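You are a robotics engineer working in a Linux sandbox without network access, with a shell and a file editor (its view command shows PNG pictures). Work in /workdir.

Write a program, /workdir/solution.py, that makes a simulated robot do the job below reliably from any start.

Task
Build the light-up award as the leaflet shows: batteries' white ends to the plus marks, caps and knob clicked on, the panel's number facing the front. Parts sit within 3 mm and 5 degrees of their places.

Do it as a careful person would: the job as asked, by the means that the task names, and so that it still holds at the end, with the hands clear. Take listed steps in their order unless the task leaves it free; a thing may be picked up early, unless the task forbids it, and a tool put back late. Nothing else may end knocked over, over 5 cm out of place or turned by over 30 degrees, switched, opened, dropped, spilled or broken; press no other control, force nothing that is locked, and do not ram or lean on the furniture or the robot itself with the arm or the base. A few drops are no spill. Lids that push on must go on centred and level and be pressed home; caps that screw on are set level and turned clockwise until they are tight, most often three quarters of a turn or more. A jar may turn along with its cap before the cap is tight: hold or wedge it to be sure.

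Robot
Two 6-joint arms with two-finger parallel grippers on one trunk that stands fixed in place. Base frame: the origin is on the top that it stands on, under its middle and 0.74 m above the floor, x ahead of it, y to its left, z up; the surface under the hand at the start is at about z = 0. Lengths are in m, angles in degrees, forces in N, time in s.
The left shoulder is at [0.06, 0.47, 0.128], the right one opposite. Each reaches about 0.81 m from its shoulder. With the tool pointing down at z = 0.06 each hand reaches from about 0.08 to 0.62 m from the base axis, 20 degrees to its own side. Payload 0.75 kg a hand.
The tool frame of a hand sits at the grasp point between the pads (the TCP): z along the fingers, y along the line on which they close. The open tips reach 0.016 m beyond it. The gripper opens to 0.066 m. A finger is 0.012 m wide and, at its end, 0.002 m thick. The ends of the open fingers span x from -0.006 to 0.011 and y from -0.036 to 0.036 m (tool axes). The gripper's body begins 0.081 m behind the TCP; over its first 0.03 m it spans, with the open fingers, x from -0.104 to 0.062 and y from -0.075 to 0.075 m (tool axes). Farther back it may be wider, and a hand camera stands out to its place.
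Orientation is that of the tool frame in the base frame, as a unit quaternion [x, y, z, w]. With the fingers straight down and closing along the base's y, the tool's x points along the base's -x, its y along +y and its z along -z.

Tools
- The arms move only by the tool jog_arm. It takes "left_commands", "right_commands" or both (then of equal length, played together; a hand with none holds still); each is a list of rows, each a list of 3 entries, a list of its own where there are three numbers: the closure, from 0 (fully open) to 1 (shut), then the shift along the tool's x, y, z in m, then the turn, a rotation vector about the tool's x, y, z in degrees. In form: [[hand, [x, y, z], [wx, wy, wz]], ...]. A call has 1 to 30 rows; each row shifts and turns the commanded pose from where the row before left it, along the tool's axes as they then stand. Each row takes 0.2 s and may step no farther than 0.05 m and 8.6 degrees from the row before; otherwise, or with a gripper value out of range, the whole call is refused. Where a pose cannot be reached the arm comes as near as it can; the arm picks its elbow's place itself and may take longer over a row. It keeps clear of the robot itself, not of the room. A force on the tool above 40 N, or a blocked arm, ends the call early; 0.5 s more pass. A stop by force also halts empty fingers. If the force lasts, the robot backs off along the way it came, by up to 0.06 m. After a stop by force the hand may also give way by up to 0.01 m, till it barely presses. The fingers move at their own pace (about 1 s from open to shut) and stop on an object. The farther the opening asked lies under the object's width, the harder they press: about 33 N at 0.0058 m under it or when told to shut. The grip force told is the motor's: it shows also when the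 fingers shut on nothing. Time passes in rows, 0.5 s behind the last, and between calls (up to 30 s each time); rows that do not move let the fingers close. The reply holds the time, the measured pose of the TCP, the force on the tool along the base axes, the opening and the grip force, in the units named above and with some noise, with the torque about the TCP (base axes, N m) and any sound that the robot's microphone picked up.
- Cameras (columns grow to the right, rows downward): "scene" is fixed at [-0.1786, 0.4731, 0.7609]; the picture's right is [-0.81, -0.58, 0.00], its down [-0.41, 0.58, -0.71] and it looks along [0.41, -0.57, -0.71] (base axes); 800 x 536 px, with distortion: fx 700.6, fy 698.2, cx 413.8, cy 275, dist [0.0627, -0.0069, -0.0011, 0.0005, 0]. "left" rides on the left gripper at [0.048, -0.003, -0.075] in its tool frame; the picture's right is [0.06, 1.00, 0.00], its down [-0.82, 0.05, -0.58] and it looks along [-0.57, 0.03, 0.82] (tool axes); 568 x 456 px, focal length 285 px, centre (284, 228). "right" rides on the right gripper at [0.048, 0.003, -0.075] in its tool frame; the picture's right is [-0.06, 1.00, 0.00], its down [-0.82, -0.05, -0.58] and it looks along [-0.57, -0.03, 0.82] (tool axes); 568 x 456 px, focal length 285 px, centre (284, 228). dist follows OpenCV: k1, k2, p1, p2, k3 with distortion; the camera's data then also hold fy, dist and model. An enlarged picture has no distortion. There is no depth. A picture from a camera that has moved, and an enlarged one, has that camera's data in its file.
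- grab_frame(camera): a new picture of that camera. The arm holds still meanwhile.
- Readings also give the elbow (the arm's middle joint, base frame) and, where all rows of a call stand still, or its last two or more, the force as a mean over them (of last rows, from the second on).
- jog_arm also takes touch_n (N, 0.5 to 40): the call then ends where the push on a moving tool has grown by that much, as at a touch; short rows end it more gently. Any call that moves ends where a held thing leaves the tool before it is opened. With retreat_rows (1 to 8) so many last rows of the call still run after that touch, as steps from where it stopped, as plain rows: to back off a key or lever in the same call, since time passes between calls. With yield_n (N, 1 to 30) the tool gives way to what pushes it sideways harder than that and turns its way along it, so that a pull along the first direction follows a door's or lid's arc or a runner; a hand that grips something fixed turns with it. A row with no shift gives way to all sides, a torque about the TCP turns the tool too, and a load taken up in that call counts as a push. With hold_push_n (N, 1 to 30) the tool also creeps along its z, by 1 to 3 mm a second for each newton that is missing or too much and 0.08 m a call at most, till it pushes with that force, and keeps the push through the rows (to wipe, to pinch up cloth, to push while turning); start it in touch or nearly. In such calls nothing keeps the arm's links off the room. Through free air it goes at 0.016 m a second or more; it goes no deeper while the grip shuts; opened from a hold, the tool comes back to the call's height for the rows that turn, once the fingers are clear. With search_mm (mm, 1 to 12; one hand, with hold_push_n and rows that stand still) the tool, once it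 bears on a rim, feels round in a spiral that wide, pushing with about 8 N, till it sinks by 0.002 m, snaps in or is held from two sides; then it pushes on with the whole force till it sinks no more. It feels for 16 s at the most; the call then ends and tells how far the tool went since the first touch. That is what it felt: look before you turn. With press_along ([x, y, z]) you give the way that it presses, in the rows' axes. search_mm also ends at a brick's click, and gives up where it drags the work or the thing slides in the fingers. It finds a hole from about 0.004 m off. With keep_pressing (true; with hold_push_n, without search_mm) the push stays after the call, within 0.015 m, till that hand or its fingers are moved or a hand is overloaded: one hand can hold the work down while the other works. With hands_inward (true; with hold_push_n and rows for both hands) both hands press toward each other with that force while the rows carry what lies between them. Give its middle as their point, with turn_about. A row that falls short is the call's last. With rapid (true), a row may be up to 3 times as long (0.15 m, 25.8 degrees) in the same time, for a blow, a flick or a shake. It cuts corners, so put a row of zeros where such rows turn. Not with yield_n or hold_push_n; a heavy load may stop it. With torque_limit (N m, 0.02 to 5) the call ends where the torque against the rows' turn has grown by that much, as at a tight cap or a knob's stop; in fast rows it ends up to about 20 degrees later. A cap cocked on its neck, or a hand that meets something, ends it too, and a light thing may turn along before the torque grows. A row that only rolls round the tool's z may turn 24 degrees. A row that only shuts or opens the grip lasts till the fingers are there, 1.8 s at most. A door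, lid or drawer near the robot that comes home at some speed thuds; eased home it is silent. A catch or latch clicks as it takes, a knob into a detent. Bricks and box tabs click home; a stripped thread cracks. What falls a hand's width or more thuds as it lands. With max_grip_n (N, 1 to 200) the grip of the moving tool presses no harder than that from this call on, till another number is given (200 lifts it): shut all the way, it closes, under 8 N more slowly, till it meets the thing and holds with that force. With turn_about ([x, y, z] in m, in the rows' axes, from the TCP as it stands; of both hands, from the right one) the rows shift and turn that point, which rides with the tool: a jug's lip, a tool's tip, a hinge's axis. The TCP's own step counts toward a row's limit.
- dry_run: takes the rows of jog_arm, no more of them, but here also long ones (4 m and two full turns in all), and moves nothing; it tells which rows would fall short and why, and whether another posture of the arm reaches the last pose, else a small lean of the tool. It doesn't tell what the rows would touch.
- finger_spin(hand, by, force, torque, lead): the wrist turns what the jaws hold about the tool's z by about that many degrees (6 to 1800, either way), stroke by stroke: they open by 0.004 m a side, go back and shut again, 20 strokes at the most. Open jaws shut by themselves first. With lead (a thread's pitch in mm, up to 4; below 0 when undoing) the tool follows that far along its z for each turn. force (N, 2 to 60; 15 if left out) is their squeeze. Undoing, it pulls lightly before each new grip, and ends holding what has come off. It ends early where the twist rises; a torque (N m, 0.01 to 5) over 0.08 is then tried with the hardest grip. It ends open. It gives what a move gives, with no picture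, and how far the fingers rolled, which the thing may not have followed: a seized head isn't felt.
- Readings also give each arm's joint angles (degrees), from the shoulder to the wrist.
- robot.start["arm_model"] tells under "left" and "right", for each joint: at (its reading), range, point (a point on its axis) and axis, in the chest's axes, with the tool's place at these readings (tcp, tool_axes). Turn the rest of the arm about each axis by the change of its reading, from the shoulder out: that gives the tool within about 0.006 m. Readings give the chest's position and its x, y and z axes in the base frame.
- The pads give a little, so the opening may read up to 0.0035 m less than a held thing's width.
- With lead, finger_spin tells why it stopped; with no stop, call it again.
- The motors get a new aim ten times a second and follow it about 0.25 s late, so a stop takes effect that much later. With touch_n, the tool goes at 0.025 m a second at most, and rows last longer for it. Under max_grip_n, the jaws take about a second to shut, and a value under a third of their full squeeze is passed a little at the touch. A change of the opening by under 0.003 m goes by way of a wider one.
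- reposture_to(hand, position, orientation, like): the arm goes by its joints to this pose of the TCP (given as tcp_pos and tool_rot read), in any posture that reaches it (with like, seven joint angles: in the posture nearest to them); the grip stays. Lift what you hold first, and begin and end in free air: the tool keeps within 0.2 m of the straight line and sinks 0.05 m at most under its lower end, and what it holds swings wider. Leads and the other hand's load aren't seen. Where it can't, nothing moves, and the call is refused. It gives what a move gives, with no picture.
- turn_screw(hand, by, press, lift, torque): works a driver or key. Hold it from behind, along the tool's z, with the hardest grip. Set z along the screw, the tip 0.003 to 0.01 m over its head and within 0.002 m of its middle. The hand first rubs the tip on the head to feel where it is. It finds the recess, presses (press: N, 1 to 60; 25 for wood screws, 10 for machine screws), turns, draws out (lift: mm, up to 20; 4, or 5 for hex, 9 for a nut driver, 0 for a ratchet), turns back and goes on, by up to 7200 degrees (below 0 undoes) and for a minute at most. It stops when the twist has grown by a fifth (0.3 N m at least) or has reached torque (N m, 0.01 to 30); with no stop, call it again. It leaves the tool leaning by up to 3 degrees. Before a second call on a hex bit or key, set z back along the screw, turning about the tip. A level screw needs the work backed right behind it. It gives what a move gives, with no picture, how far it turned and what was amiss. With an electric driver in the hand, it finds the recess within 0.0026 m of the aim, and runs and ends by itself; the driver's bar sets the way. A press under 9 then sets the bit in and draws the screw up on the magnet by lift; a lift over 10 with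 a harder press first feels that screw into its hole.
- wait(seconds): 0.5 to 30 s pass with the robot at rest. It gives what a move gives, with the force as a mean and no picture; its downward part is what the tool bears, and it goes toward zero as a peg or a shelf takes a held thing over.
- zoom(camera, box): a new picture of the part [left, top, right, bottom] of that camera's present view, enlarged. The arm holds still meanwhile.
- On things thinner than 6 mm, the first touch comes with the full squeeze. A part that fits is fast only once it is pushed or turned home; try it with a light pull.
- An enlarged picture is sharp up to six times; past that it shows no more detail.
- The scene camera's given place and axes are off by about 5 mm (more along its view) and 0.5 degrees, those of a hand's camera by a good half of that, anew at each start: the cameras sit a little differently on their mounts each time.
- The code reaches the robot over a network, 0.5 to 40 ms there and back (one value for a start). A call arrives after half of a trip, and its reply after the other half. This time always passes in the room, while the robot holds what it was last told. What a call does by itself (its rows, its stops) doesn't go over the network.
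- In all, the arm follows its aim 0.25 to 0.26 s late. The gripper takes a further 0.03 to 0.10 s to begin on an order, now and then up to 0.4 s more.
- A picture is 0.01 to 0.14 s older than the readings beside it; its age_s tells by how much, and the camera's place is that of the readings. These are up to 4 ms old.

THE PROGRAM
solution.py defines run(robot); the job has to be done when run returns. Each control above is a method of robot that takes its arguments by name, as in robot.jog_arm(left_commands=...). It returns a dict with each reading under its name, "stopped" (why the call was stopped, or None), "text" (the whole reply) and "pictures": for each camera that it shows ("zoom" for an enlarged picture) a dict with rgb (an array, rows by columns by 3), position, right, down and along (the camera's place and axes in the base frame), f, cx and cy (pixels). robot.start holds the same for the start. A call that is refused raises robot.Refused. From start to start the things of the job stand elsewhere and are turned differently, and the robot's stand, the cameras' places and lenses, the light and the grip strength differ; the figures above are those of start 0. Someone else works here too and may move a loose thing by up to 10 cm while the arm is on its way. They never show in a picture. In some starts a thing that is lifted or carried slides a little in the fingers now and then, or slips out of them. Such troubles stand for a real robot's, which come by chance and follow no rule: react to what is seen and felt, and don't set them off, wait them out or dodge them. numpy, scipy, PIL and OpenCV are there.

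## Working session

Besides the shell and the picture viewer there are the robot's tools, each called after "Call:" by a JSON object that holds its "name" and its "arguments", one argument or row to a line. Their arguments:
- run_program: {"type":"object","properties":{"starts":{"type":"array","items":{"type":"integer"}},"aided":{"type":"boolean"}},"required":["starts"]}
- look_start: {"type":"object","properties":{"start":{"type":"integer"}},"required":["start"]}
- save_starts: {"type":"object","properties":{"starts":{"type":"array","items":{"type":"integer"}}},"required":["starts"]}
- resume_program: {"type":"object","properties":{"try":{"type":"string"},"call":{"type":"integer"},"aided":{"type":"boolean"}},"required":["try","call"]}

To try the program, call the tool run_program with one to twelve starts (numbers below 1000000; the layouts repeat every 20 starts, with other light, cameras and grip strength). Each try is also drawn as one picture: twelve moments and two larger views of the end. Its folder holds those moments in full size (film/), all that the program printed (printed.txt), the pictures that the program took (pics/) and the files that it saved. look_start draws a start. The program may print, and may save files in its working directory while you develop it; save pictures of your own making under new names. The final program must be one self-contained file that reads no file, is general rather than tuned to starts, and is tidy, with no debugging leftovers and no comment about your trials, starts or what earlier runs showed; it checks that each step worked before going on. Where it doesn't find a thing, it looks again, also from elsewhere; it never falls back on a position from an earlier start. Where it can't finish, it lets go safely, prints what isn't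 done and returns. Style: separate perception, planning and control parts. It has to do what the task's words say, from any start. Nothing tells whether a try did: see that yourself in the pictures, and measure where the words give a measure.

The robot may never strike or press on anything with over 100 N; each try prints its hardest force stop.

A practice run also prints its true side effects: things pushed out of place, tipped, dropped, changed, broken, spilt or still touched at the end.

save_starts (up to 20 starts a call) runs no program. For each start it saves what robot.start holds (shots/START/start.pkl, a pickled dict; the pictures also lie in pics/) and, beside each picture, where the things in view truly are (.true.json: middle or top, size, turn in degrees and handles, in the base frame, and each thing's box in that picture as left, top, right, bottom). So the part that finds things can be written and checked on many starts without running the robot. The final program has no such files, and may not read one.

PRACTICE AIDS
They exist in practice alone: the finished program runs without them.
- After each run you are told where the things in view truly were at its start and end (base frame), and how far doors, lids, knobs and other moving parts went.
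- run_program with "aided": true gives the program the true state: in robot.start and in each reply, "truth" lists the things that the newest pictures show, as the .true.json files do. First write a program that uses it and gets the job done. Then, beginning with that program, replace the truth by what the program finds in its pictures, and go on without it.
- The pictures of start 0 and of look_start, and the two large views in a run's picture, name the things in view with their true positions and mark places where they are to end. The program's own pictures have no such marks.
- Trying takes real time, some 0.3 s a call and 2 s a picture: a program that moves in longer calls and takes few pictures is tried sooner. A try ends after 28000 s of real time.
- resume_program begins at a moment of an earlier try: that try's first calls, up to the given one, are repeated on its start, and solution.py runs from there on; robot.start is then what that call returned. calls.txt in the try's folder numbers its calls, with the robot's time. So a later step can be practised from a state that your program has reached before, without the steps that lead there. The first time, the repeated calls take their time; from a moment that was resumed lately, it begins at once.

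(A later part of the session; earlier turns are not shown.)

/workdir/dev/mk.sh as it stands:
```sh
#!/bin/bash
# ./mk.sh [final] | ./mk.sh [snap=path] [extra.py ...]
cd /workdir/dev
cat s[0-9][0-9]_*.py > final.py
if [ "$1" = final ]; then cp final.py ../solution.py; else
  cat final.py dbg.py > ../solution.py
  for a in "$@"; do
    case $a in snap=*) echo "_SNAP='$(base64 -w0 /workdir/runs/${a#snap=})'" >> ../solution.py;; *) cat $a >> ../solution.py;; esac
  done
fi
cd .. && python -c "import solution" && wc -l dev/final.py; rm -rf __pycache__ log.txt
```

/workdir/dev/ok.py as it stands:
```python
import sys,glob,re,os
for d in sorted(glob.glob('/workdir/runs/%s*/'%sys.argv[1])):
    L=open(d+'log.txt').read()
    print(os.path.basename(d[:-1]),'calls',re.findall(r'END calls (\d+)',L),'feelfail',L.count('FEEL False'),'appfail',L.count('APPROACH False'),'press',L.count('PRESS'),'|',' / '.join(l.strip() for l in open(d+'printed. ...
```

```bash
cd /workdir/dev && cat s60_job.py
```

```text
# ======================================================================================================================
# The job
# ======================================================================================================================

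TROUBLES = (Setback, ValueError, cv2.error)     # the last two: pictures that show too little to compute with
TRIES = 12              # handlings and setbacks for one seat
REPEAT_COST = 1.5       # the surcharge on a hand for each try that it has had at a part, after the first
DITHERS = ((0, 0), (0.7, 0), (-0.7, 0), (0, 0), (0, 0.6), (0, -0.6))    # mm along and across the jaws, by approach


def squared_up(hold, grip):
    """A part's pose in the tool's frame once the jaws have centred it and turned it flat against them."""
    across = grip.holding[:3, 1]
    rotation = turn_onto(hold[:3, :3] @ across, Y_AXIS) @ hold[:3, :3]
    pinched = apply(grip.holding, FINGERTIPS)
    return pose(apply(hold, pinched) * [1, 0, 1] - rotation @ pinched, rotation)


def sits_in(kind, seat, place):
    """Whether a part at a place is down in a seat, within what the seat's play and the camera's error explain."""
    if place is None:
        return False
    miss = min((difference(seat @ twin, place, kind.middle) for twin in kind.twins), key=lambda miss: abs(miss[5]))
    height = (apply(place, kind.skin)[:, 2] - apply(seat, kind.skin)[:, 2]).max()
    return np.linalg.norm(miss[:2]) < 4.5 * MM and abs(miss[5]) < 10 * DEG and height < 4 * MM


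class Builder:
    """Takes the leaflet's steps in their order, and repeats one that did not work."""

    def __init__(self, robot):
        self.bench = Bench()
        self.crew = Crew(robot, self.bench)
        self.scout = Scout(self.crew)
        self.uses = collections.Counter()       # of each arm, since the last part was built in

    def build(self):
        if not any(self.attempt('finding the kit', self.scout.survey) for _ in range(3)):
            raise Setback('the kit was not found')
        tries = collections.Counter()
        while self.bench.open_seats():
            kind, index = step = self.bench.open_seats()[0]
            tries[step] += 1
            if tries[step] > TRIES:
                raise Setback(f'fitting the {kind.name} did not work')
            self.attempt(f'fitting the {kind.name}', self.advance, kind, kind.seats[index])

    def attempt(self, title, step, *arguments):
        try:
            self.free_hands()
            step(*arguments)
        except TROUBLES as trouble:
            print(f'While {title}, {trouble}.')
            return False
        return True

    def choose(self, kind, seat):
        """The loose part that is easiest to bring to a seat, and the first handling on its way."""
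        loose = [thing for thing in self.bench.of_kind(kind) if thing.seat is None]
        for thing in loose:
            if not thing.sure:
                self.scout.search(thing)
        arms = {arm: REPEAT_COST * max(self.uses[arm] - 1, 0) for arm in self.crew.arms}
        ways = [(thing, plan_way(arms, self.bench, thing, self.bench.base.place @ seat)) for thing in loose]
        thing, handling = min(ways, key=lambda way: way[1].cost if way[1] else math.inf)
        if handling is None:
            self.scout.review()
            raise Setback('no hand can get at it')
        self.uses[handling.arm] += 1
        return thing, handling

    def advance(self, kind, seat):
        """Brings a loose part one handling nearer to a seat."""
        thing, handling = self.choose(kind, seat)
        hand = self.crew.hands[self.crew.arms.index(handling.arm)]
        self.crew.park(hand.partner)
        gauge = (Onlooker if kind is PANEL else Gauge)(self.crew, hand, kind,
                                                       inverse(self.bench.base.place) @ handling.goal)
        if kind is COVER and handling.final and not sits_in(kind, handling.goal, thing.place):
            self.look_inside(hand, gauge, handling.goal @ handling.grip.holding)
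        hand.grip, thing.place = handling.grip, handling.start
        self.sight_before_taking(hand, thing, gauge)
        if handling.final and sits_in(kind, handling.goal, thing.place):
            self.verify(hand, thing, gauge, hand.snaps)
        elif handling.final:
            self.pick(hand, thing)
            self.insert(hand, thing, gauge)
        else:
            self.pick(hand, thing)
            self.set_down(hand, handling.goal @ inverse(hand.hold))

    def look_inside(self, hand, gauge, tool):
        """Sights the base from above the pose at which the cover will hide it, and checks what is built into it."""
        self.crew.go(hand, raised(tool, COVER.lead_in + SIGHTING_HEIGHT))
        hand.open_to(FULL_OPENING)
        view = gauge.sight_base()
        for thing in self.bench.parts:
            if thing.seat is not None and view.share_shown(apply(gauge.base @ thing.seat, thing.kind.skin)) > 0.6:
                if gauge.find_part(view, thing.kind, thing.seat) is None:
                    thing.seat, thing.sure = None, False
                    raise Setback(f'the {thing.kind.name} under it is not in its seat')

    # ---- taking a part, and putting it down

    def sight_before_taking(self, hand, thing, gauge):
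        """Hovers over a part and measures where it is; a panel that was left in the slot is seen by the other hand."""
        hand.open_to(hand.grip.taking)
        self.crew.go(hand, raised(thing.place @ hand.grip.closing, HOVER))
        if thing.kind is PANEL and self.bench.base.covers(thing.place[:3, 3]):
            self.note_at_seat(thing, gauge.sight_part())
        else:
            self.sight_loose(hand, thing)

    def sight_loose(self, hand, thing):
        kind, last = STAND if thing.kind is PANEL else thing.kind, thing.place
        view = hand.look_at(apply(last, kind.shape.corners()), 16 * MM)
        guesses = [pose(last[:3, 3], rot_z(yaw * DEG) @ last[:3, :3])
                   for yaw in ((0,) if kind in (CAP, KNOB) else (0, -5, 5))]
        height = 0.4 if fallen(last) else 3     # a fallen part's edges tell its height less well than the ground does
        doubts = np.array([10, 10, height]) * MM, np.array([1.5, 1.5, 6]) * DEG
        fit = match_lying(view, kind, guesses, 13 * MM, doubts, self.bench.placed(but=[thing]))
        if fit.support < 0.55:
            thing.sure = False
            raise Setback('it is no longer where it was seen')
        thing.place = upright(kind, fit.place)
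        if kind is BATTERY and wrong_way_round(view, thing.place):
            thing.place = thing.place @ HALF_TURN
            raise Setback('it lies the other way round')
        shift = difference(last, thing.place, kind.middle)
        if np.linalg.norm(shift[:3]) > 8 * MM or np.linalg.norm(shift[3:]) > 9 * DEG:
            raise Setback('it does not lie quite as it was seen')

    def pick(self, hand, thing):
        grip = hand.grip
        goal = thing.place @ grip.closing
        hand.slide(raised(goal, 0.02))
        hand.aim(goal, FINGERTIPS, tolerance((1.8, 1.8, 4), 2.5), 3 * MM)
        if hand.sink_to(goal, FINGERTIPS, 1 * MM) < 4 * MM:
            hand.shut()
        if abs(hand.width + 1.5 * MM - grip.width) > 3.5 * MM:
            hand.open_to(grip.taking)
            hand.rise(HOVER)
            thing.sure = False
            raise Setback('the fingers did not get it')
        hand.held, hand.taken_at = thing, hand.tool
        hand.hold = squared_up(inverse(hand.tool) @ thing.place, grip)
        hand.rise(HOVER if thing.kind is PANEL else SIGHTING_HEIGHT)
        if thing.kind is not PANEL and not fallen(thing.place):
            weigh_up(hand)

    def set_down(self, hand, goal):
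        """Lowers the held part, with the tool at a goal, until it touches; the fingers leave it lengthwise."""
        thing = hand.held
        rim = raised(goal, STAND_DEPTH * MM * (thing.kind is PANEL))
        self.crew.go(hand, raised(rim, SIGHTING_HEIGHT))
        hand.aim(rim, FINGERTIPS, tolerance(4, 1.5), 6 * MM)
        if thing.kind is PANEL:
            hand.feel_in(rim, apply(hand.hold, PANEL.foot), tolerance((1, 2, 50), 4, thing.place))
        hand.bear_down(hand.TOUCH, goal[2, 3] - 15 * MM)
        if thing.kind is not PANEL:
            place = upright(thing.kind, hand.tool @ hand.hold)
            thing.place = self.bench.grounded(thing.kind, place)
            thing.sure = thing.kind is not BAR and angle_between(place[:3, 2], Z_AXIS) < 8 * DEG
        if rolled(goal):
            self.draw_over(hand)
        hand.open_to(hand.grip.leaving)
        hand.slide(hand.tool @ pose([0, 0, -HOVER]))

    def draw_over(self, hand):
        """A part that was rolled onto an edge could fall back. So the jaws barely open, and the upper finger, going
        back level, draws it over."""
        hand.open_to(hand.width + 3.1 * MM)
        hand.drift(-(12 * unit(hand.tool[:3, 2] * [1, 1, 0]) + Z_AXIS) * MM)

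    def free_hands(self):
        """Puts back what a hand still holds after a setback, and notes where anything fell that it lost."""
        for hand in self.crew.hands:
            if hand.held and hand.still_holds():
                self.set_down(hand, hand.taken_at)
            elif hand.held:
                self.write_off(hand.held, hand.tool @ hand.hold)
                hand.open_to(hand.grip.taking)

    def write_off(self, thing, near):
        """Notes that a part has to be sought, under a pose; the panel can be taken only from its stand."""
        thing.sure = False
        if thing.kind is not PANEL:
            thing.place = pose([*near[:2, 3], self.bench.ground(near[:2, 3])], near[:3, :3])

    # ---- building a part in

    def insert(self, hand, thing, gauge):
        kind, snaps = thing.kind, hand.snaps
        self.crew.go(hand, gauge.lookout())
        for dither in DITHERS:
            try:
                if self.approach(hand, gauge, rot_z(heading(hand.tool[:3, 0]))[:, :2] @ dither * MM):
                    break
            except Setback as setback:
                print(f'While bringing in the {kind.name}, {setback}.')
                if not hand.still_holds():
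                    break
            hand.rise(SIGHTING_HEIGHT - hand.height_over(gauge.entry(), gauge.foot()))
            if np.linalg.norm(tolerance(10, 12) @ difference(AS_IT_IS, hand.hold @ hand.grip.holding, FINGERTIPS)) > 1:
                raise Setback('it has slid too far in the fingers')
        else:
            raise Setback('it does not go in')
        if kind is PANEL and hand.still_holds():
            thing.place = self.bench.base.place @ gauge.seat
            self.leave_upright(hand, gauge)
        else:
            self.write_off(thing, hand.tool @ hand.hold)
        hand.open_to(hand.grip.leaving)
        hand.rise(HOVER)
        self.verify(hand, thing, gauge, snaps)

    def approach(self, hand, gauge, aside):
        """One try at bringing the held part down into its seat and pushing it home."""
        kind = gauge.kind
        for _ in range(3):
            gauge.sight_from_above()
            if np.linalg.norm(tolerance(8, 4) @ difference(hand.tool, gauge.lookout())) < 1:
                break
            hand.slide(gauge.lookout())
        hand.aim(gauge.entry(), gauge.foot(), tolerance((1.5, 1.5, 4), (1, 1, kind.play[4] + 0.3)), 10 * MM)
        hand.sink_to(gauge.entry(), gauge.foot(), 7 * MM)
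        gauge.sight_from_near()
        entry, foot = shifted(gauge.entry(), aside), gauge.foot()
        if not hand.feel_in(entry, foot, tolerance((*kind.play[:2], 100), kind.play[2:], gauge.base)):
            return False
        snapped = hand.push_down(kind.push, entry[2, 3] - kind.lead_in - 8 * MM)
        return snapped or hand.height_over(entry, foot) + kind.lead_in < 2.5 * MM

    def leave_upright(self, hand, gauge):
        """The slot has play enough for the panel to stay leaning; between barely open fingers it rights itself."""
        for _ in range(5):
            hand.open_to(hand.grip.width + 2.5 * MM)
            hand.open_to(hand.grip.leaving)
            place = gauge.sight_part()
            lean = 0.0 if place is None else difference(gauge.seat, place, PANEL.middle)[0]
            if abs(lean) < 1.5 * MM:
                break
            goal = shifted(hand.tool, -0.6 * lean * gauge.base[:3, 0])
            hand.home_in(goal, FINGERTIPS, tolerance((0.6, 3, 10), 5, gauge.base), joints=hand.FINE_JOINTS)

    def verify(self, hand, thing, gauge, snaps):
        """Looks whether a part that was let go sits in its seat, and presses one home that has not snapped in."""
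        kind = thing.kind
        place = gauge.sight_part()
        over_seat = place is not None and np.linalg.norm(place[:2, 3] - gauge.aimed[:2, 3]) < 4.5 * MM
        if kind.clicks and over_seat and (hand.snaps == snaps or not sits_in(kind, gauge.aimed, place)):
            self.press(hand, gauge)
            place = gauge.sight_part()
        self.note_at_seat(thing, place)
        if not sits_in(kind, gauge.aimed, place):
            raise Setback('it is not down in its seat')
        thing.place, thing.seat = self.bench.base.place @ gauge.seat, gauge.seat
        self.uses.clear()

    def note_at_seat(self, thing, place):
        if place is None:
            raise Setback('it is not to be seen in its seat')
        thing.place, thing.sure = self.bench.base.place @ place, True

    def press(self, hand, gauge):
        """Presses on the top of a part with the shut fingers."""
        goal = pose(apply(gauge.base @ gauge.aimed, gauge.kind.top), hand.tool[:3, :3]) @ pose(-FINGERTIPS)
        hand.shut()
        hand.aim(goal, FINGERTIPS, tolerance((1.5, 1.5, 4), 10), 12 * MM)
        hand.push_down(gauge.kind.push + 6, goal[2, 3] - 6 * MM)
        hand.rise(HOVER)
        hand.open_to(hand.grip.taking)

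    # ---- the end

    def stand_clear(self):
        """Lets go of anything still held, at worst on what lies under it, and takes both hands out of the way."""
        with contextlib.suppress(*TROUBLES):
            self.free_hands()
        for hand in sorted(self.crew.hands, key=lambda hand: hand.tool[2, 3]):
            with contextlib.suppress(*TROUBLES):
                if hand.held:
                    hand.push_down(hand.TOUCH, 0.0)
                    hand.open_to(hand.grip.taking)
                self.crew.park(hand)

    def undone(self):
        return [thing.kind.name for thing in self.bench.parts if thing.seat is None]


def run(robot):
    builder = Builder(robot)
    try:
        builder.build()
    except (Setback, robot.Refused) as trouble:
        print(f'Giving up: {trouble}.')
    builder.stand_clear()
    print(f"Not built in: {', '.join(builder.undone())}." if builder.undone() else 'The award is built.')
```

```bash
cd /workdir/dev && cat s40_hand.py && sed -n 1,107p s55_gauge.py && ./mk.sh
```

```text
# ======================================================================================================================
# Control: one soft arm with its gripper and camera
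# ======================================================================================================================

class Setback(Exception):
    """A step did not go as planned; the job looks again and repeats it."""


def tolerance(shift, tilt, frame=AS_IT_IS):
    """Scales a pose error to shares of so many millimetres along a frame's axes, and so many degrees about them."""
    limits = np.r_[np.broadcast_to(shift, 3) * MM, np.broadcast_to(tilt, 3) * DEG]
    return np.kron(np.eye(2), frame[:3, :3].T) / limits[:, None]


class Hand:
    """Moves an arm in true poses: it keeps track of the command and of the joints' friction."""

    PLAY = np.array([0.3, 2.1, 0.7, 0.4, 0.55, 0.4]) * DEG          # a turning joint trails its command by half of this
    SLACK = np.array([0.1, 0.8, 0.2, 0.12, 0.16, 0.12]) * DEG       # half of what a command surely has to make up
    SCATTER = np.array([0.04, 0.13, 0.1, 0.1, 0.12, 0.12]) * DEG    # a nudged joint sticks and slips by about this
    DROOP = np.array([0, 0.3, 0.2, 0, 0, 0]) * DEG
    STIFFNESS = np.array([90, 430, 400, 80, 73, 20])                # N m / rad
    SHOULDER_FRICTION = 1.7                                         # N m, as it shows in the force reading
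    FINE_JOINTS = (0, 3, 4, 5)                                      # shoulder and elbow move in larger jerks
    TOUCH = 4.0                                                     # N
    ENTERED = 2.5 * MM                                              # a part so far below a rim is surely past it

    def __init__(self, robot, side):
        self.robot, self.side = robot, side
        self.arm = Arm(side, robot.start)
        self.partner, self.snaps = None, 0
        self.take(robot.start)
        self.command, self.way, self.lost = self.reading.copy(), np.zeros(6), False
        self.closure = 0.0
        self.lens = View.of(robot.start['pictures'][side])
        self.given_mount = inverse(self.arm.tool(self.reading)) @ self.lens.camera
        self.arm.mount = self.given_mount.copy()
        self.held, self.hold = None, None       # the thing in the fingers, and its pose in the tool's frame
        self.grip, self.taken_at = None, None   # how it was taken, and where the tool then stood

    # ---- readings

    def take(self, reply):
        """Keeps a reply's readings; joints and pose, each rounded, together give finer joint angles."""
        tool = pose(reply[f'{self.side}_tcp_pos'], Rotation.from_quat(reply[f'{self.side}_tool_rot']).as_matrix())
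        self.reading = self.arm.refined(self.arm.from_reading(reply[f'{self.side}_joint angles']), tool,
                                        looseness(0.07 * MM, 0.05 * DEG))
        self.width = reply[f'{self.side}_width']
        self.force = np.array(reply.get(f'{self.side}_mean force', reply[f'{self.side}_force']))

    @property
    def joints(self):
        return self.reading + self.arm.offsets

    @property
    def tool(self):
        return self.arm.tool(self.joints)

    @property
    def bearing(self):
        """The force with which the tool bears down on something, beyond what the shoulder's friction explains."""
        lever = self.arm.rates(self.joints)[:3, 1]
        return (-lever @ self.force - self.SHOULDER_FRICTION) / max(abs(lever[2]), 0.1)

    def body(self):
        points, _, tool = self.arm.chain(self.joints)
        links = [(LINK, pose(start, turn_onto(Z_AXIS, end - start))) for start, end in (points[1:3], points[2:4])]
        return [(HAND, tool)] + fingers_at(tool, self.width) + links

    def load(self):
        return [(self.held.kind.shape, self.tool @ self.hold)] if self.held else []

    # ---- pictures

    def look(self, box=None):
        if box is None:
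            picture = self.robot.grab_frame(camera=self.side)['pictures'][self.side]
        else:
            picture = self.robot.zoom(camera=self.side, box=box)['pictures']['zoom']
        self.reading = self.arm.refined(self.reading, camera_pose(picture) @ inverse(self.given_mount),
                                        looseness(0.01 * MM, 0.005 * DEG))
        return HandView(picture, self.arm, self.reading, self.width)

    def look_at(self, points, margin):
        """A picture of some points and a margin around them, enlarged as far as they allow."""
        self.lens.camera, size = self.tool @ self.arm.mount, self.lens.size
        pixels, border = self.lens.project(points), margin / self.lens.pixel_size(points.mean(axis=0))
        low, high = np.clip([pixels.min(axis=0) - border, pixels.max(axis=0) + border], 0, size)
        share = max(((high - low) / size).max(), 1 / 6)
        if share > 0.85:
            return self.look()
        corner = np.clip((low + high - share * size) / 2, 0, (1 - share) * size)
        return self.look([int(value) for value in (*corner, *(corner + share * size))])

    def share_seen(self, tool, points, screens):
        """How many of some points the camera would show from a tool pose."""
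        self.lens.camera = tool @ self.arm.mount
        hidden = self.lens.hidden(points, fingers_at(tool, self.width) + screens)
        return (self.lens.frames(self.lens.project(points), 12) & ~hidden).mean()

    # ---- moves

    def send(self, commands, rest=1, **options):
        """Plays a list of commanded postures as rows, then so many rows that stand still."""
        rows, tool = [], self.arm.tool(self.command)
        for joints in commands:
            goal = self.arm.tool(joints)
            step = step_between(tool, goal)
            count = math.ceil(max(np.linalg.norm(step[:3]) / 0.045, np.linalg.norm(step[3:]) / (8.4 * DEG), 1e-6))
            for part in [blend(tool, goal, (index + 1) / count) for index in range(count)]:
                step = step_between(tool, part)
                rows.append([self.closure, step[:3].tolist(), (step[3:] / DEG).tolist()])
                tool = part
            self.command = joints
        rows += [[self.closure, [0, 0, 0], [0, 0, 0]]] * rest
        for first in range(0, len(rows), 30):
            reply = self.robot.jog_arm(**{f'{self.side}_commands': rows[first:first + 30]}, **options)
            self.take(reply)
            self.partner.take(reply)        # an arm that stands still creeps toward its command
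            self.snaps += any(sound in str(reply.get('heard')) for sound in ('snap', 'click'))
            trouble = reply['stopped'] or next((text for name, text in reply.items() if 'out of reach' in name), None)
            if trouble:
                self.command, self.way, self.lost = self.reading.copy(), np.zeros(6), True
            if trouble and commands:
                raise Setback(f'the {self.side} arm stopped: {trouble}')

    def follow(self, *legs):
        """Runs along lists of postures, pausing between them, each joint commanded ahead by what friction takes."""
        commands, before = [], self.joints
        for leg in legs:
            for joints in leg:
                self.way = np.where(np.abs(joints - before) > 0.05 * DEG, np.sign(joints - before), self.way)
                commands.append(joints - self.arm.offsets - self.DROOP + 0.45 * self.way * self.PLAY)
                before = joints
            commands.append(commands[-1])
        self.send(commands)
        if self.bearing < 2:
            self.command = self.command + (0.9 if self.lost else 0.2) * (self.joints - before)
            self.lost = False

    def slide(self, goal):
        path = straight_path(self.arm, self.joints, goal)
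        if path is None:
            raise Setback(f'the {self.side} arm cannot reach its goal')
        self.follow(path)

    def rise(self, height):
        self.slide(raised(self.tool, height))

    def nudge(self, change):
        """Turns joints by small amounts. One that turns back is first taken through most of its friction; the others,
        but for the shoulder, have the strain taken off, so that their friction holds them where they are."""
        way = np.where(np.abs(change) > 0.01 * DEG, np.sign(change), self.way * np.eye(6)[1])
        slack, self.way = (way - self.way) * self.SLACK, way
        self.send([self.command + change + slack], rest=2)

    def miss(self, goal, point, height=0.0):
        """How far a point on the tool is from standing a height above its place in a goal, and how each joint changes
        that. Above is meant along the shoulder's arc, so that the shoulder alone can bring it down on the goal."""
        rates, up = self.arm.rates(self.joints, point), np.eye(6)[2]
        slant = np.eye(6) - np.outer(rates[:, 1] / rates[2, 1] - up, up)
        return slant @ difference(self.tool, goal, point) + up * height, slant @ rates

    def height_over(self, goal, point):
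        return -difference(self.tool, goal, point)[2]

    def correct(self, goal, point, scale, height=0.0, joints=range(6)):
        """Nudges as few of some joints as will do to bring the miss down."""
        error, rates = (scale @ value for value in self.miss(goal, point, height))
        sets = [np.isin(range(6), chosen) for count in range(1, 7) for chosen in itertools.combinations(joints, count)]
        changes = [np.linalg.lstsq(rates * used, error, rcond=1e-6)[0] * used for used in sets]
        left = [np.sum((error - rates @ change) ** 2) + 0.5 * np.sum((rates * self.SCATTER * used) ** 2)
                for used, change in zip(sets, changes)]
        least = min(self.arm.leeway(self.joints), -4 * DEG)
        barred = [self.arm.leeway(self.joints + change) < least for change in changes]
        self.nudge(changes[np.lexsort([left, barred])[0]])

    def home_in(self, goal, point, scale, height=0.0, joints=range(6)):
        for _ in range(3):
            if np.linalg.norm(scale @ self.miss(goal, point, height)[0]) > 1 and self.bearing < self.TOUCH:
                self.correct(goal, point, scale, height, joints)

    def aim(self, goal, point, scale, height):
        """Goes to a height above a goal, and corrects what it misses it by."""
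        self.slide(raised(goal, height + 1 * MM))
        self.home_in(goal, point, scale, height)

    def sink(self, left):
        """Lowers the tool by the shoulder alone, by a safe share of the way that is left."""
        step = np.clip(0.6 * left, 1.5 * MM, 4 * MM) if self.bearing < 1.5 else 1 * MM
        self.nudge(np.eye(6)[1] * step / -self.arm.rates(self.joints)[2, 1])

    def sink_to(self, goal, point, height):
        """Sinks until the tool is no higher than that above a goal, or is held up; gives the height that it reached."""
        for _ in range(15):
            if self.height_over(goal, point) > height and self.bearing < self.TOUCH:
                self.sink(self.height_over(goal, point) - height)
        return self.height_over(goal, point)

    def feel_in(self, goal, point, play, rounds=50):
        """Brings a held part into the opening that it meets at a goal. It sinks while it is lined up, is aimed anew
        while it is not, and never bears hard on the rim. False if it stays out."""
        for count in range(rounds):
            height = self.height_over(goal, point)
            if height < -self.ENTERED:
                return True
            allowed = 0.6 + 0.5 * count / rounds + max(height / self.ENTERED - 1, 0)
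            if height < -0.6 * self.ENTERED or np.linalg.norm(play @ self.miss(goal, point)[0]) < allowed:
                if self.bearing > 1.4 * self.TOUCH:
                    break
                self.sink(height + self.ENTERED)
            elif self.bearing > self.TOUCH:
                self.ease_off()
            else:
                self.correct(goal, point, play, joints=self.FINE_JOINTS)
        return False

    def drift(self, shift):
        """Shifts the command as it is; friction makes the tool fall short of that, but never overshoot it."""
        self.send([self.command + np.linalg.solve(self.arm.rates(self.joints), np.r_[shift, 0, 0, 0])], rest=2)

    def bear_down(self, force, floor):
        """Moves the tool straight down, though not below a floor, until it bears with a force, or with a light one once
        something has snapped."""
        snaps = self.snaps
        for _ in range(40):
            if self.snaps > snaps:
                force = min(force, 2 * self.TOUCH)
            if self.bearing >= force or self.tool[2, 3] < floor:
                break
            if self.bearing < self.TOUCH:
                self.drift(-3 * MM * Z_AXIS)
            else:
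                self.bear_more(min(force + 2 - self.bearing, 8))

    def bear_more(self, force):
        self.send([self.command - self.arm.rates(self.joints)[2] * force / self.STIFFNESS], rest=2)

    def ease_off(self):
        for _ in range(3):
            if self.bearing > self.TOUCH:
                self.bear_more(-self.bearing)

    def push_down(self, force, floor):
        """Bears down and eases off again; True if something has snapped."""
        snaps = self.snaps
        self.bear_down(force, floor)
        self.ease_off()
        return self.snaps > snaps

    # ---- the gripper

    def open_to(self, width):
        self.held = None
        self.closure = float(np.clip(1 - width / FULL_OPENING, 0, 1))
        self.send([], rest=2)

    def shut(self):
        self.closure = 1.0
        self.send([], rest=3)

    def still_holds(self):
        self.send([], rest=3)
        return self.width > 3 * MM


# ======================================================================================================================
# Perception at work: measuring a part in the fingers, and its seat
# ======================================================================================================================

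def weigh_up(hand, screens=()):
    """Measures how the held part sits between the fingers, where it may have slid or turned."""
    shape, place = hand.load()[0]
    axes = np.kron(np.eye(2), hand.hold[:3, :3])
    best = None
    for reach, swings in ((4, (0,)), (12, (0, -6, 6, -14, 14, -24, 24))):
        view = hand.look_at(apply(place, shape.corners()), (reach + 2) * MM)
        trust = axes.T @ looseness(np.array([reach / 2, 1, reach / 2]) * MM, np.array([1, reach, 1]) * DEG) @ axes
        fit = measure([view], shape, view.tool @ hand.hold, reach * MM, trust, screens,
                      turns=np.outer(swings, view.tool[:3, 1]))
        if best is None or fit.support > best[0] + 0.05:
            best = fit.support, inverse(view.tool) @ fit.place
        if best[0] > 0.78:
            break
    if best[0] < 0.5:
        raise Setback(f'the {hand.held.kind.name} does not sit in the fingers as it should')
    hand.hold = best[1]


class Gauge:
    """Measures a held part and its seat with the holding hand's own camera, so that the arm's errors drop out."""

    def __init__(self, crew, hand, kind, seat):
        self.crew, self.bench, self.hand, self.kind = crew, crew.bench, hand, kind
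        self.base = self.bench.base.place       # as this hand's readings have it
        self.seat = self.aimed = seat           # in the base's frame: as drawn, and as seen

    def entry(self):
        """The tool's pose when the part first meets its seat."""
        return self.base @ raised(self.aimed, self.kind.lead_in) @ inverse(self.hand.hold)

    def lookout(self):
        """The tool's pose for measuring part and seat; a cap or the knob stands back so as not to hide its pin."""
        if self.kind in (CAP, KNOB):
            drawn_back = raised(self.entry() @ at(-12, 0, -20), 8 * MM)
            if self.hand.arm.reach(drawn_back) is not None:
                return drawn_back
        return raised(self.entry(), SIGHTING_HEIGHT)

    def foot(self):
        return apply(self.hand.hold, self.kind.foot)

    def built_in(self, *kinds):
        return [(thing.kind.shape, self.base @ thing.seat) for thing in self.bench.parts
                if thing.seat is not None and thing.kind in kinds]

    def sight_from_above(self):
        weigh_up(self.hand)
        if self.kind is not COVER:      # it hides the base, which was therefore sighted with the empty hand
            self.sight_base()
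        if self.kind in (CAP, KNOB):
            self.sight_pin()

    def sight_from_near(self):
        weigh_up(self.hand, [(BASE, self.base)])
        if self.kind in (BAR, BATTERY):
            self.sight_base()

    def find_base(self, view, reach, trust, blockers):
        """The base's pose by its own edges or, once that is on, by those of the cover."""
        if self.bench.covered:
            shape, offset = COVER.shape, COVER.seats[0]
            screens = self.built_in(CAP, KNOB) + [(pin, self.base) for pin in PIN_SHAPES]
        else:
            shape, offset, screens = BASE, AS_IT_IS, self.built_in(BAR, BATTERY)
        for scale in (1, 2.5):
            fit = measure([view], shape, self.base @ offset, scale * reach, trust / scale ** 2, screens + blockers)
            if fit.support > 0.6:
                break
        if fit.support < 0.45 or fit.sought < 30:
            raise Setback('the base is not where it should be')
        return fit.place @ inverse(offset)

    def sight_base(self):
        view = self.hand.look()
        self.base = self.find_base(view, 6 * MM, looseness(2 * MM, 0.7 * DEG), self.hand.load())
        return view

    def sight_pin(self):
        """Aims at the pin itself: the cover, by which the base was found, has some play around the pins."""
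        pin = min(PIN_SHAPES, key=lambda pin: np.linalg.norm(pin.corners().mean(axis=0) - self.seat[:3, 3]))
        corners = apply(self.base, pin.corners())
        view = self.hand.look_at(corners, 8 * MM)
        fit = measure([view], pin, self.base, 2.5 * MM, looseness(np.array([1, 1, 0.15]) * MM, 0.01 * DEG),
                      self.hand.load())
        if fit.support > 0.6 and view.hidden(corners, self.hand.load()).mean() < 0.3:
            self.aimed = inverse(self.base) @ fit.place @ self.seat

    def find_part(self, view, kind, seat):
        """Where a part is that should be in a seat, both in the base's frame; None unless it is near there."""
        screens = [(BASE, self.base)] if kind in (BAR, BATTERY) else []
        down, up = (measure([view], kind.shape, self.base @ raised(seat, height), 6 * MM, looseness(3 * MM, 3 * DEG),
                            screens) for height in (0, kind.lead_in))
        fit = up if up.support > down.support + 0.05 else down
        return upright(kind, inverse(self.base) @ fit.place) if fit.support > 0.55 else None

    def sight_part(self):
        """Where the part is once it has been let go."""
        return self.find_part(self.hand.look() if self.kind is COVER else self.sight_base(), self.kind, self.aimed)


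2470 dev/final.py
```

Call:
{"name": "run_program", "arguments": {
  "starts": [312,303]
}}

```text
start 312: the program ran to its end; ended at 1064 s after 719 calls; force stops 0; side effects: none; picture: runs/051_start312/film.png
truly, at the start (base frame, m): led bar middle [0.143, 0.256, 0.007], turned -96.0 degrees; slotted cover middle [0.39, -0.235, 0.032], turned 53.0 degrees; engraved panel middle [0.442, 0.35, 0.082], turned -90.0 degrees; teal battery middle [0.432, 0.122, 0.022], turned -21.0 degrees; teal battery middle [0.396, 0.061, 0.022], turned -149.0 degrees; dome cap middle [0.242, -0.08, 0.022], turned -90.0 degrees; dome cap middle [0.242, -0.14, 0.022], turned -90.0 degrees; dimmer knob middle [0.23, -0.229, 0.023], turned 6.0 degrees; light base middle [0.307, 0.1, 0.038], turned -90.0 degrees; light kit board middle [0.327, 0.1, 0.019], turned -90.0 degrees; light-up award leaflet middle [0.617, 0.068, 0.133], turned -90.0 degrees
truly, at the end (base frame, m): led bar middle [0.323, 0.1, 0.029], turned 90.0 degrees; slotted cover middle [0.307, 0.1, 0.054], turned -90.0 degrees; engraved panel middle [0.325, 0.099, 0.104], turned -90.0 degrees; dome cap middle [0.325, 0.182, 0.058], turned 39.0 degrees; dome cap middle [0.324, 0.02, 0.058], turned 120.0 degrees; dimmer knob middle [0.278, 0.02, 0.06], turned -132.0 degrees
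The award is built.

start 303: the program ran to its end; ended at 781 s after 442 calls; force stops 0; side effects: none; picture: runs/051_start303/film.png
truly, at the start (base frame, m): led bar middle [0.365, 0.065, 0.023], turned 83.0 degrees; slotted cover middle [0.338, -0.319, 0.033], turned 30.0 degrees; engraved panel middle [0.392, 0.25, 0.082], turned -90.0 degrees; teal battery middle [0.134, -0.048, 0.022], turned -6.0 degrees; teal battery middle [0.175, 0.259, 0.022], turned 68.0 degrees; dome cap middle [0.174, -0.09, 0.022], turned 68.0 degrees; dome cap middle [0.192, -0.24, 0.022], turned -90.0 degrees; dimmer knob middle [0.192, -0.31, 0.023], turned -90.0 degrees; light base middle [0.257, 0.0, 0.038], turned -90.0 degrees; light kit board middle [0.277, 0.0, 0.019], turned -90.0 degrees; light-up award leaflet middle [0.558, 0.0, 0.133], turned -90.0 degrees
truly, at the end (base frame, m): led bar middle [0.276, -0.002, 0.029], turned 90.0 degrees; slotted cover middle [0.258, -0.001, 0.054], turned -90.0 degrees; engraved panel middle [0.276, -0.001, 0.104], turned -90.0 degrees; dome cap middle [0.275, 0.08, 0.058], turned -9.0 degrees; dome cap middle [0.276, -0.082, 0.058], turned -42.0 degrees; dimmer knob middle [0.23, -0.082, 0.06], turned 43.0 degrees
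The award is built.
```

```bash
cd /workdir/dev && ./mk.sh final >/dev/null; md5sum ../solution.py; python ok.py 051; grep -n "APPROACH\|FEEL\|ADVANCE\|INSERT" ../runs/051_start312/log.txt | cut -c1-200 | head -70
```

```text
29d61eb2293db7675c9f9c81d407f1ba  ../solution.py
051_start303 calls ['442'] feelfail 0 appfail 0 press 0 | The award is built.
051_start312 calls ['719'] feelfail 6 appfail 6 press 0 | The award is built.
163:[160] FEEL False 16 [ 0.37 -0.05 -0.12  0.11  0.29 -0.05]
164:[160] APPROACH False left 6.6
185:[175] FEEL True 7 [-0.87 -0.13  4.55 -0.13  0.17 -0.  ]
192:[181] APPROACH True left -0.3
238:[213] FEEL True 9 [-0.45  0.86  3.55  0.36  0.04  0.02]
247:[219] APPROACH True left 0.1
290:[248] FEEL True 6 [-0.52 -0.29  3.87 -0.02 -0.07  0.09]
298:[254] APPROACH True left -0.2
365:[301] FEEL True 11 [-0.94  0.2   5.32 -0.25  0.17  0.12]
376:[311] APPROACH True left -0.3
422:[347] FEEL False 9 [-0.09 -0.17 -0.03  0.45 -0.09  0.11]
423:[347] APPROACH False left 8.0
494:[411] FEEL False 50 [-1.29 -0.04  1.34 -0.43 -0.31 -1.04]
495:[411] APPROACH False left 6.7
523:[432] FEEL False 6 [ 0.05 -0.11 -0.66  0.23 -0.06 -0.36]
524:[432] APPROACH False left 8.7
556:[457] FEEL False 10 [ 0.11  0.11 -0.    0.24  0.3  -1.1 ]
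557:[457] APPROACH False left 8.0
609:[502] FEEL False 32 [-0.44  0.21 -0.25 -0.32  0.34 -1.62]
610:[502] APPROACH False left 8.3
642:[527] FEEL True 11 [-1.32  0.84  5.34  1.36  0.08 -1.02]
650:[534] APPROACH True left 0.9
702:[575] FEEL True 6 [-0.49  0.11  2.94 -0.06  0.23  2.36]
709:[580] APPROACH True left 0.1
757:[617] FEEL True 6 [-0.57 -0.26  2.54  0.05  0.32  2.54]
765:[623] APPROACH True left -0.4
849:[683] FEEL True 17 [ 0.27 -0.98  2.93 -0.18  0.16 -0.01]
861:[694] APPROACH True left 0.1
```

```bash
cd /workdir/dev && sed -n 376,425p ../runs/051_start312/log.txt | cut -c1-230; echo ...; sed -n 496,524p ../runs/051_start312/log.txt | cut -c1-230;  echo ...; sed -n 611,668p ../runs/051_start312/log.txt | cut -c1-230
```

```text
[311] APPROACH True left -0.3
[312]     r open_to [320.7  92.9  70.4] b -0.8 w 32.2
[313]     r follow [321.4  90.8 110.3] b -7.5 w 32.2
[314]   fit#54 cover sup 0.98 n 376 d [-0.1 -0.6 -0.5  0.   0.3 -0.3] sd [0.05 0.11 0.14]
[314]   fit#55 cover sup 0.77 n 384 d [ 2.3  4.6 -8.   0.9 -5.2 -0.6] sd [0.07 0.15 0.17]
[314] CHECK cover [-0.06 -0.55 -0.54  0.01  0.29 -0.34]
[314] INSTALL cap [18. 81. 36.] cpu 32
[314] PICK cap left final tilt 10 cost 0.4 [239.98 -82.49  15.  ]
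[316]     r follow [ 267.1 -473.6  282.5] b -8.9 w 32.2
[317]     l open_to [263.  472.3 283.5] b -7.6 w 32.8
[319]     l follow [237.1 -76.7  71.5] b -5.2 w 32.8
[320]   fit#56 cap sup 0.84 n 130 d [-0.7  2.9 -0.7  0.3 -0.1  0.3] sd [0.05 0.06 0.2 ]
[320]   UP 1.00
[321]     l follow [236.5 -75.5  53.2] b 0.9 w 32.8
[322]     l follow [234.2 -75.9  37.1] b 0.7 w 32.8
[322]   aimed [ 0.78  0.14  0.23 -0.24 -0.24 -0.04]
[323]     l sink [234.3 -75.8  36.6] b 0.5 w 32.8
[324]     l sink [234.3 -75.8  35.6] b 0.7 w 32.8
[325]     l sink [234.  -74.   31.1] b -4.8 w 33.0
[326]     l shut [234.7 -74.   31.2] b -0.6 w 17.6
[327]     l follow [234.3 -71.4  47.7] b -8.5 w 17.6 part [ -64.9 -175.8   15.6]
[328]   fit#57 cap sup 0.89 n 118 d [ 1.  -2.4  0.3 -0.6 -0.5 -0. ] sd [0.05 0.06 0.19]
[328]   hold [ 6.72  0.93 17.94] up [ 8.62 -0.09]
[329]     l follow [314.4 157.5 103.5] b -1.5 w 17.6 part [15.2 65.8 71.7]
[330]   fit#58 cap sup 0.86 n 117 d [-0.  -0.1  0.1 -0.3  0.  -0. ] sd [0.06 0.07 0.19]
[330]   hold [ 6.65  0.94 17.83] up [ 8.88 -0.13]
[331]   fit#59 cover sup 0.92 n 243 d [-0.7  0.1  0.4  0.1  0.1 -0.1] sd [0.08 0.07 0.17]
[331]   REL [13.88 65.97 71.56] [ -0.8   0.2 -14.8]
[332]   fit#60 pin0 sup 1.00 n 87 d [-0.6  0.3 -0.1 -0.   0.   0. ] sd [0.02 0.02 0.14]
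[333]     l follow [317.5 172.8  88.8] b -4.0 w 17.6 part [19.  81.  56.7]
[334]     l correct [316.  172.5  85.9] b -3.3 w 17.6 part [17.4 80.5 53.6]
[334]   aimed [ 0.89 -0.35  0.33  0.04 -0.37 -0.45]
[335]     l sink [315.6 172.4  84.6] b -2.6 w 17.6 part [17.  80.5 52.3]
[336]     l sink [315.4 172.6  84.4] b -1.5 w 17.6 part [16.9 80.7 52.1]
[337]     l sink [314.9 172.6  82.8] b -2.7 w 17.6 part [16.3 80.7 50.6]
[338]   fit#61 cap sup 0.89 n 120 d [ 0.   0.   0.1 -0.1  0.   0. ] sd [0.05 0.07 0.19]
[338]   hold [ 6.66  0.94 17.77] up [ 8.95 -0.15]
[339]     l correct [317.5 172.5  82.7] b -3.0 w 17.6 part [19.2 80.5 50.5]
[340]     l sink [317.6 172.6  78.8] b -4.1 w 17.6 part [19.2 80.6 46.7]
[341]     l correct [316.9 173.   77.8] b -4.3 w 17.6 part [18.4 81.1 45.7]
[342]     l correct [315.7 172.5  77.3] b -4.8 w 17.6 part [16.7 80.9 45.2]
[343]     l correct [316.4 173.2  77.2] b -4.1 w 17.6 part [17.8 81.4 45.1]
[344]     l sink [316.3 173.2  76.8] b -2.6 w 17.6 part [17.7 81.4 44.7]
[345]     l sink [316.  173.4  76.2] b -2.0 w 17.6 part [17.4 81.6 44.1]
[346]     l sink [316.  173.4  76.2] b 3.4 w 17.6 part [17.4 81.6 44.1]
[347]     l sink [316.1 173.3  76.1] b 5.7 w 17.6 part [17.5 81.5 44. ]
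[347] FEEL False 9 [-0.09 -0.17 -0.03  0.45 -0.09  0.11]
[347] APPROACH False left 8.0
[348]     l follow [314.5 173.7 100.5] b -9.7 w 17.6 part [15.8 81.9 68.3]
[349]   fit#62 cap sup 0.86 n 120 d [ 0.   0.1 -0.1  0.2 -0.2 -0.1] sd [0.05 0.07 0.19]
...
[412]     l follow [315.7 172.7 100. ] b -9.7 w 17.4 part [16.6 81.4 68. ]
[413]   fit#69 cap sup 0.89 n 118 d [-0.1 -0.5  0.3 -2.1  0.4  0.1] sd [0.06 0.06 0.18]
[413]   hold [ 6.22  0.97 17.4 ] up [11.12 -0.32]
[414]   fit#70 cover sup 0.90 n 291 d [ 0.1  0.  -0.3 -0.  -0.1  0.1] sd [0.08 0.08 0.19]
[414]   REL [14.92 80.79 68.27] [ -1.8   1.3 -14. ]
[415]   fit#71 pin0 sup 1.00 n 3 d [ 0.9  0.1  0.  -0.   0.  -0. ] sd [0.11 1.   0.15]
[416]     l follow [311.8 158.8  99.6] b -7.0 w 17.4 part [13.  67.3 68.5]
[417]   fit#72 cap sup 0.87 n 120 d [-0.1 -0.  -0.1 -0.1  0.3  0. ] sd [0.06 0.06 0.19]
[417]   hold [ 6.15  0.92 17.48] up [11.26 -0.09]
[418]   fit#73 cover sup 0.97 n 213 d [-0.2  0.2 -0.1  0.   0.1 -0. ] sd [0.07 0.07 0.17]
[418]   REL [11.59 67.51 68.22] [ -0.3   0.5 -14.8]
[419]   fit#74 pin0 sup 1.00 n 87 d [-0.5  0.4 -0.1 -0.   0.   0. ] sd [0.02 0.02 0.14]
[420]     l follow [317.1 172.6  86.7] b -3.6 w 17.4 part [18.6 80.8 55.6]
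[421]     l correct [317.2 171.9  85.3] b -3.9 w 17.4 part [18.8 79.8 54.1]
[421]   aimed [-0.45  0.35 -0.12 -0.06 -0.   -0.52]
[422]     l sink [317. 172.  85.] b -2.7 w 17.4 part [18.7 79.9 53.8]
[423]     l sink [317.2 171.7  84.5] b -2.0 w 17.4 part [18.9 79.7 53.3]
[424]     l sink [316.9 172.3  82.3] b -4.4 w 17.4 part [18.4 80.4 51.1]
[425]     l sink [316.8 172.2  81.2] b -2.6 w 17.4 part [18.4 80.3 50. ]
[426]   fit#75 cap sup 0.91 n 118 d [-0.  -0.   0.1 -0.1  0.  -0. ] sd [0.06 0.06 0.19]
[426]   hold [ 6.17  0.92 17.37] up [11.36 -0.07]
[427]     l sink [316.7 172.6  77.8] b -1.7 w 17.4 part [18.2 80.7 46.8]
[428]     l correct [316.5 172.6  77.5] b -2.1 w 17.4 part [17.9 80.8 46.5]
[429]     l correct [315.9 172.4  77.3] b -3.5 w 17.4 part [17.3 80.5 46.3]
[430]     l sink [315.8 172.4  75.6] b -0.4 w 17.4 part [17.2 80.6 44.6]
[431]     l sink [315.8 172.5  75.6] b 3.7 w 17.4 part [17.2 80.7 44.6]
[432]     l sink [315.9 172.5  75.6] b 6.4 w 17.4 part [17.3 80.7 44.6]
[432] FEEL False 6 [ 0.05 -0.11 -0.66  0.23 -0.06 -0.36]
[432] APPROACH False left 8.7
...
[503]     l follow [314.9 173.3  98.6] b -9.5 w 17.4 part [16.2 81.8 67.6]
[504]   fit#90 cap sup 0.90 n 118 d [ 0.   0.1  0.1  0.1 -0.1 -0.1] sd [0.05 0.06 0.18]
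[504]   hold [ 6.24  0.93 17.34] up [11.2 -0.1]
[505]   fit#91 cover sup 0.95 n 284 d [ 0.1 -0.1  0.3 -0.   0.  -0. ] sd [0.08 0.07 0.18]
[505]   REL [14.46 82.2  67.44] [  0.3  -0.  -13.6]
[506]   fit#92 pin0 sup 0.00 n 0 d [ 0.  0.  0.  0.  0. -0.] sd [1.   1.   0.15]
[507]     l follow [312.2 158.2 100.7] b -6.8 w 17.4 part [13.4 66.7 69.6]
[508]   fit#93 cap sup 0.87 n 119 d [-0.  -0.  -0.1  0.   0.1 -0. ] sd [0.06 0.06 0.19]
[508]   hold [ 6.2   0.91 17.41] up [11.21 -0.02]
[509]   fit#94 cover sup 0.97 n 220 d [ 0.   0.2 -0.2  0.1 -0.  -0. ] sd [0.07 0.07 0.17]
[509]   REL [11.69 67.08 69.45] [  0.    0.2 -14.9]
[510]   fit#95 pin0 sup 1.00 n 87 d [-0.5  0.4 -0.  -0.   0.   0. ] sd [0.02 0.02 0.14]
[511]     l follow [317.7 171.9  87.1] b -3.9 w 17.4 part [18.9 80.1 56. ]
[512]     l correct [317.2 172.2  84.8] b -3.9 w 17.4 part [18.6 80.  53.5]
[512]   aimed [-0.29  0.25  0.42  0.36  0.29 -0.63]
[513]     l sink [316.9 173.4  83.7] b -2.0 w 17.4 part [18.3 81.2 52.4]
[514]     l sink [316.5 173.2  83.4] b -3.2 w 17.4 part [17.9 81.1 52.1]
[515]     l sink [316.4 173.3  81.3] b -3.8 w 17.4 part [17.8 81.2 50. ]
[516]   fit#96 cap sup 0.92 n 118 d [ 0.  -0.   0.1 -0.1 -0.1 -0. ] sd [0.06 0.06 0.19]
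[516]   hold [ 6.22  0.92 17.35] up [11.26 -0.09]
[517]     l correct [318.4 172.9  80.4] b -3.5 w 17.4 part [20.1 80.6 49.2]
[518]     l correct [317.3 173.7  80.8] b -4.9 w 17.4 part [18.8 81.5 49.6]
[519]     l sink [316.9 174.   75.6] b -5.2 w 17.4 part [18.3 81.9 44.4]
[520]     l correct [316.2 173.5  75.5] b -3.5 w 17.4 part [17.9 81.3 44.4]
[521]     l sink [316.2 172.8  75.1] b -3.1 w 17.4 part [18.  80.6 43.9]
[522]     l correct [316.6 173.1  75.1] b -2.5 w 17.4 part [17.9 81.1 44. ]
[523]     l sink [316.7 173.1  75.1] b -1.8 w 17.4 part [18.1 81.1 43.9]
[524]     l sink [317.1 173.3  74.6] b -2.1 w 17.4 part [18.4 81.3 43.5]
[525]     l sink [317.3 173.2  74.4] b -0.6 w 17.4 part [18.7 81.2 43.3]
[526]     l correct [317.5 173.3  73. ] b -1.3 w 17.4 part [18.6 81.3 41.8]
[527]     l sink [317.8 173.2  69.8] b -3.6 w 17.4 part [18.8 81.2 38.6]
[527] FEEL True 11 [-1.32  0.84  5.34  1.36  0.08 -1.02]
[528]     l bear_down [317.8 173.1  69.3] b -1.3 w 17.4 part [18.7 81.2 38.1]
[529]     l bear_down [317.8 173.2  69. ] b 3.4 w 17.4 part [18.8 81.2 37.8]
[530]     l bear_down [318.2 172.7  67.9] b 7.6 w 17.4 part [19.2 80.7 36.7]
[531]     l bear_down [318.1 172.7  67.7] b 17.5 w 17.4 part [19.2 80.6 36.4]
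[532]     l bear_down [318.1 172.7  67.7] b 18.3 w 17.4 part [19.2 80.6 36.5]
[533]     l ease_off [318.1 172.7  67.9] b 7.6 w 17.4 part [19.2 80.6 36.6]
[534]     l ease_off [318.2 172.7  68.1] b -0.4 w 17.4 part [19.2 80.6 36.8]
[534] APPROACH True left 0.9
[535]     l open_to [317.3 172.7  68.3] b -0.9 w 27.2
[536] SOUND snap
[536]     l follow [316.8 172.3 107.9] b -9.3 w 27.4
[537]   fit#97 cover sup 0.93 n 423 d [ 0.1 -0.5  0.  -0.  -0.1 -0.1] sd [0.07 0.08 0.17]
[537]   fit#98 cap sup 0.85 n 130 d [ 0.2 -0.3 -2.5 -0.7 -0.4 -0.5] sd [0.12 0.14 0.78]
[537]   fit#99 cap sup 0.80 n 130 d [ 0.2 -0.1 -7.5 -1.  -0.5  0. ] sd [0.13 0.13 0.77]
[537] CHECK cap [ 0.11 -0.22 -2.54 -0.67 -0.37 -0.48]
[537] INSTALL cap [ 18. -81.  36.] cpu 36
[537] PICK cap right final tilt 0 cost 0.3 [ 239.94 -139.62   15.  ]
[539]     l follow [267.8 471.  282.6] b -9.0 w 27.4
[540]     r open_to [ 262.7 -474.5  283.8] b -8.4 w 32.2
[542]     r follow [ 242.1 -137.3   80. ] b -0.7 w 32.2
[543]   fit#100 cap sup 0.89 n 130 d [-1.   0.4 -0.2 -0.2  0.1 -0.4] sd [0.04 0.07 0.21]
[543]   UP 1.00
[544]     r follow [ 241.  -134.9   57.3] b -1.0 w 32.2
[545]     r follow [ 240.3 -135.6   41.7] b -0.4 w 32.2
[546]     r correct [ 240.8 -135.1   38. ] b -1.7 w 32.2
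[546]   aimed [ 0.35 -0.39 -0.17  0.2  -0.08 -0.08]
```

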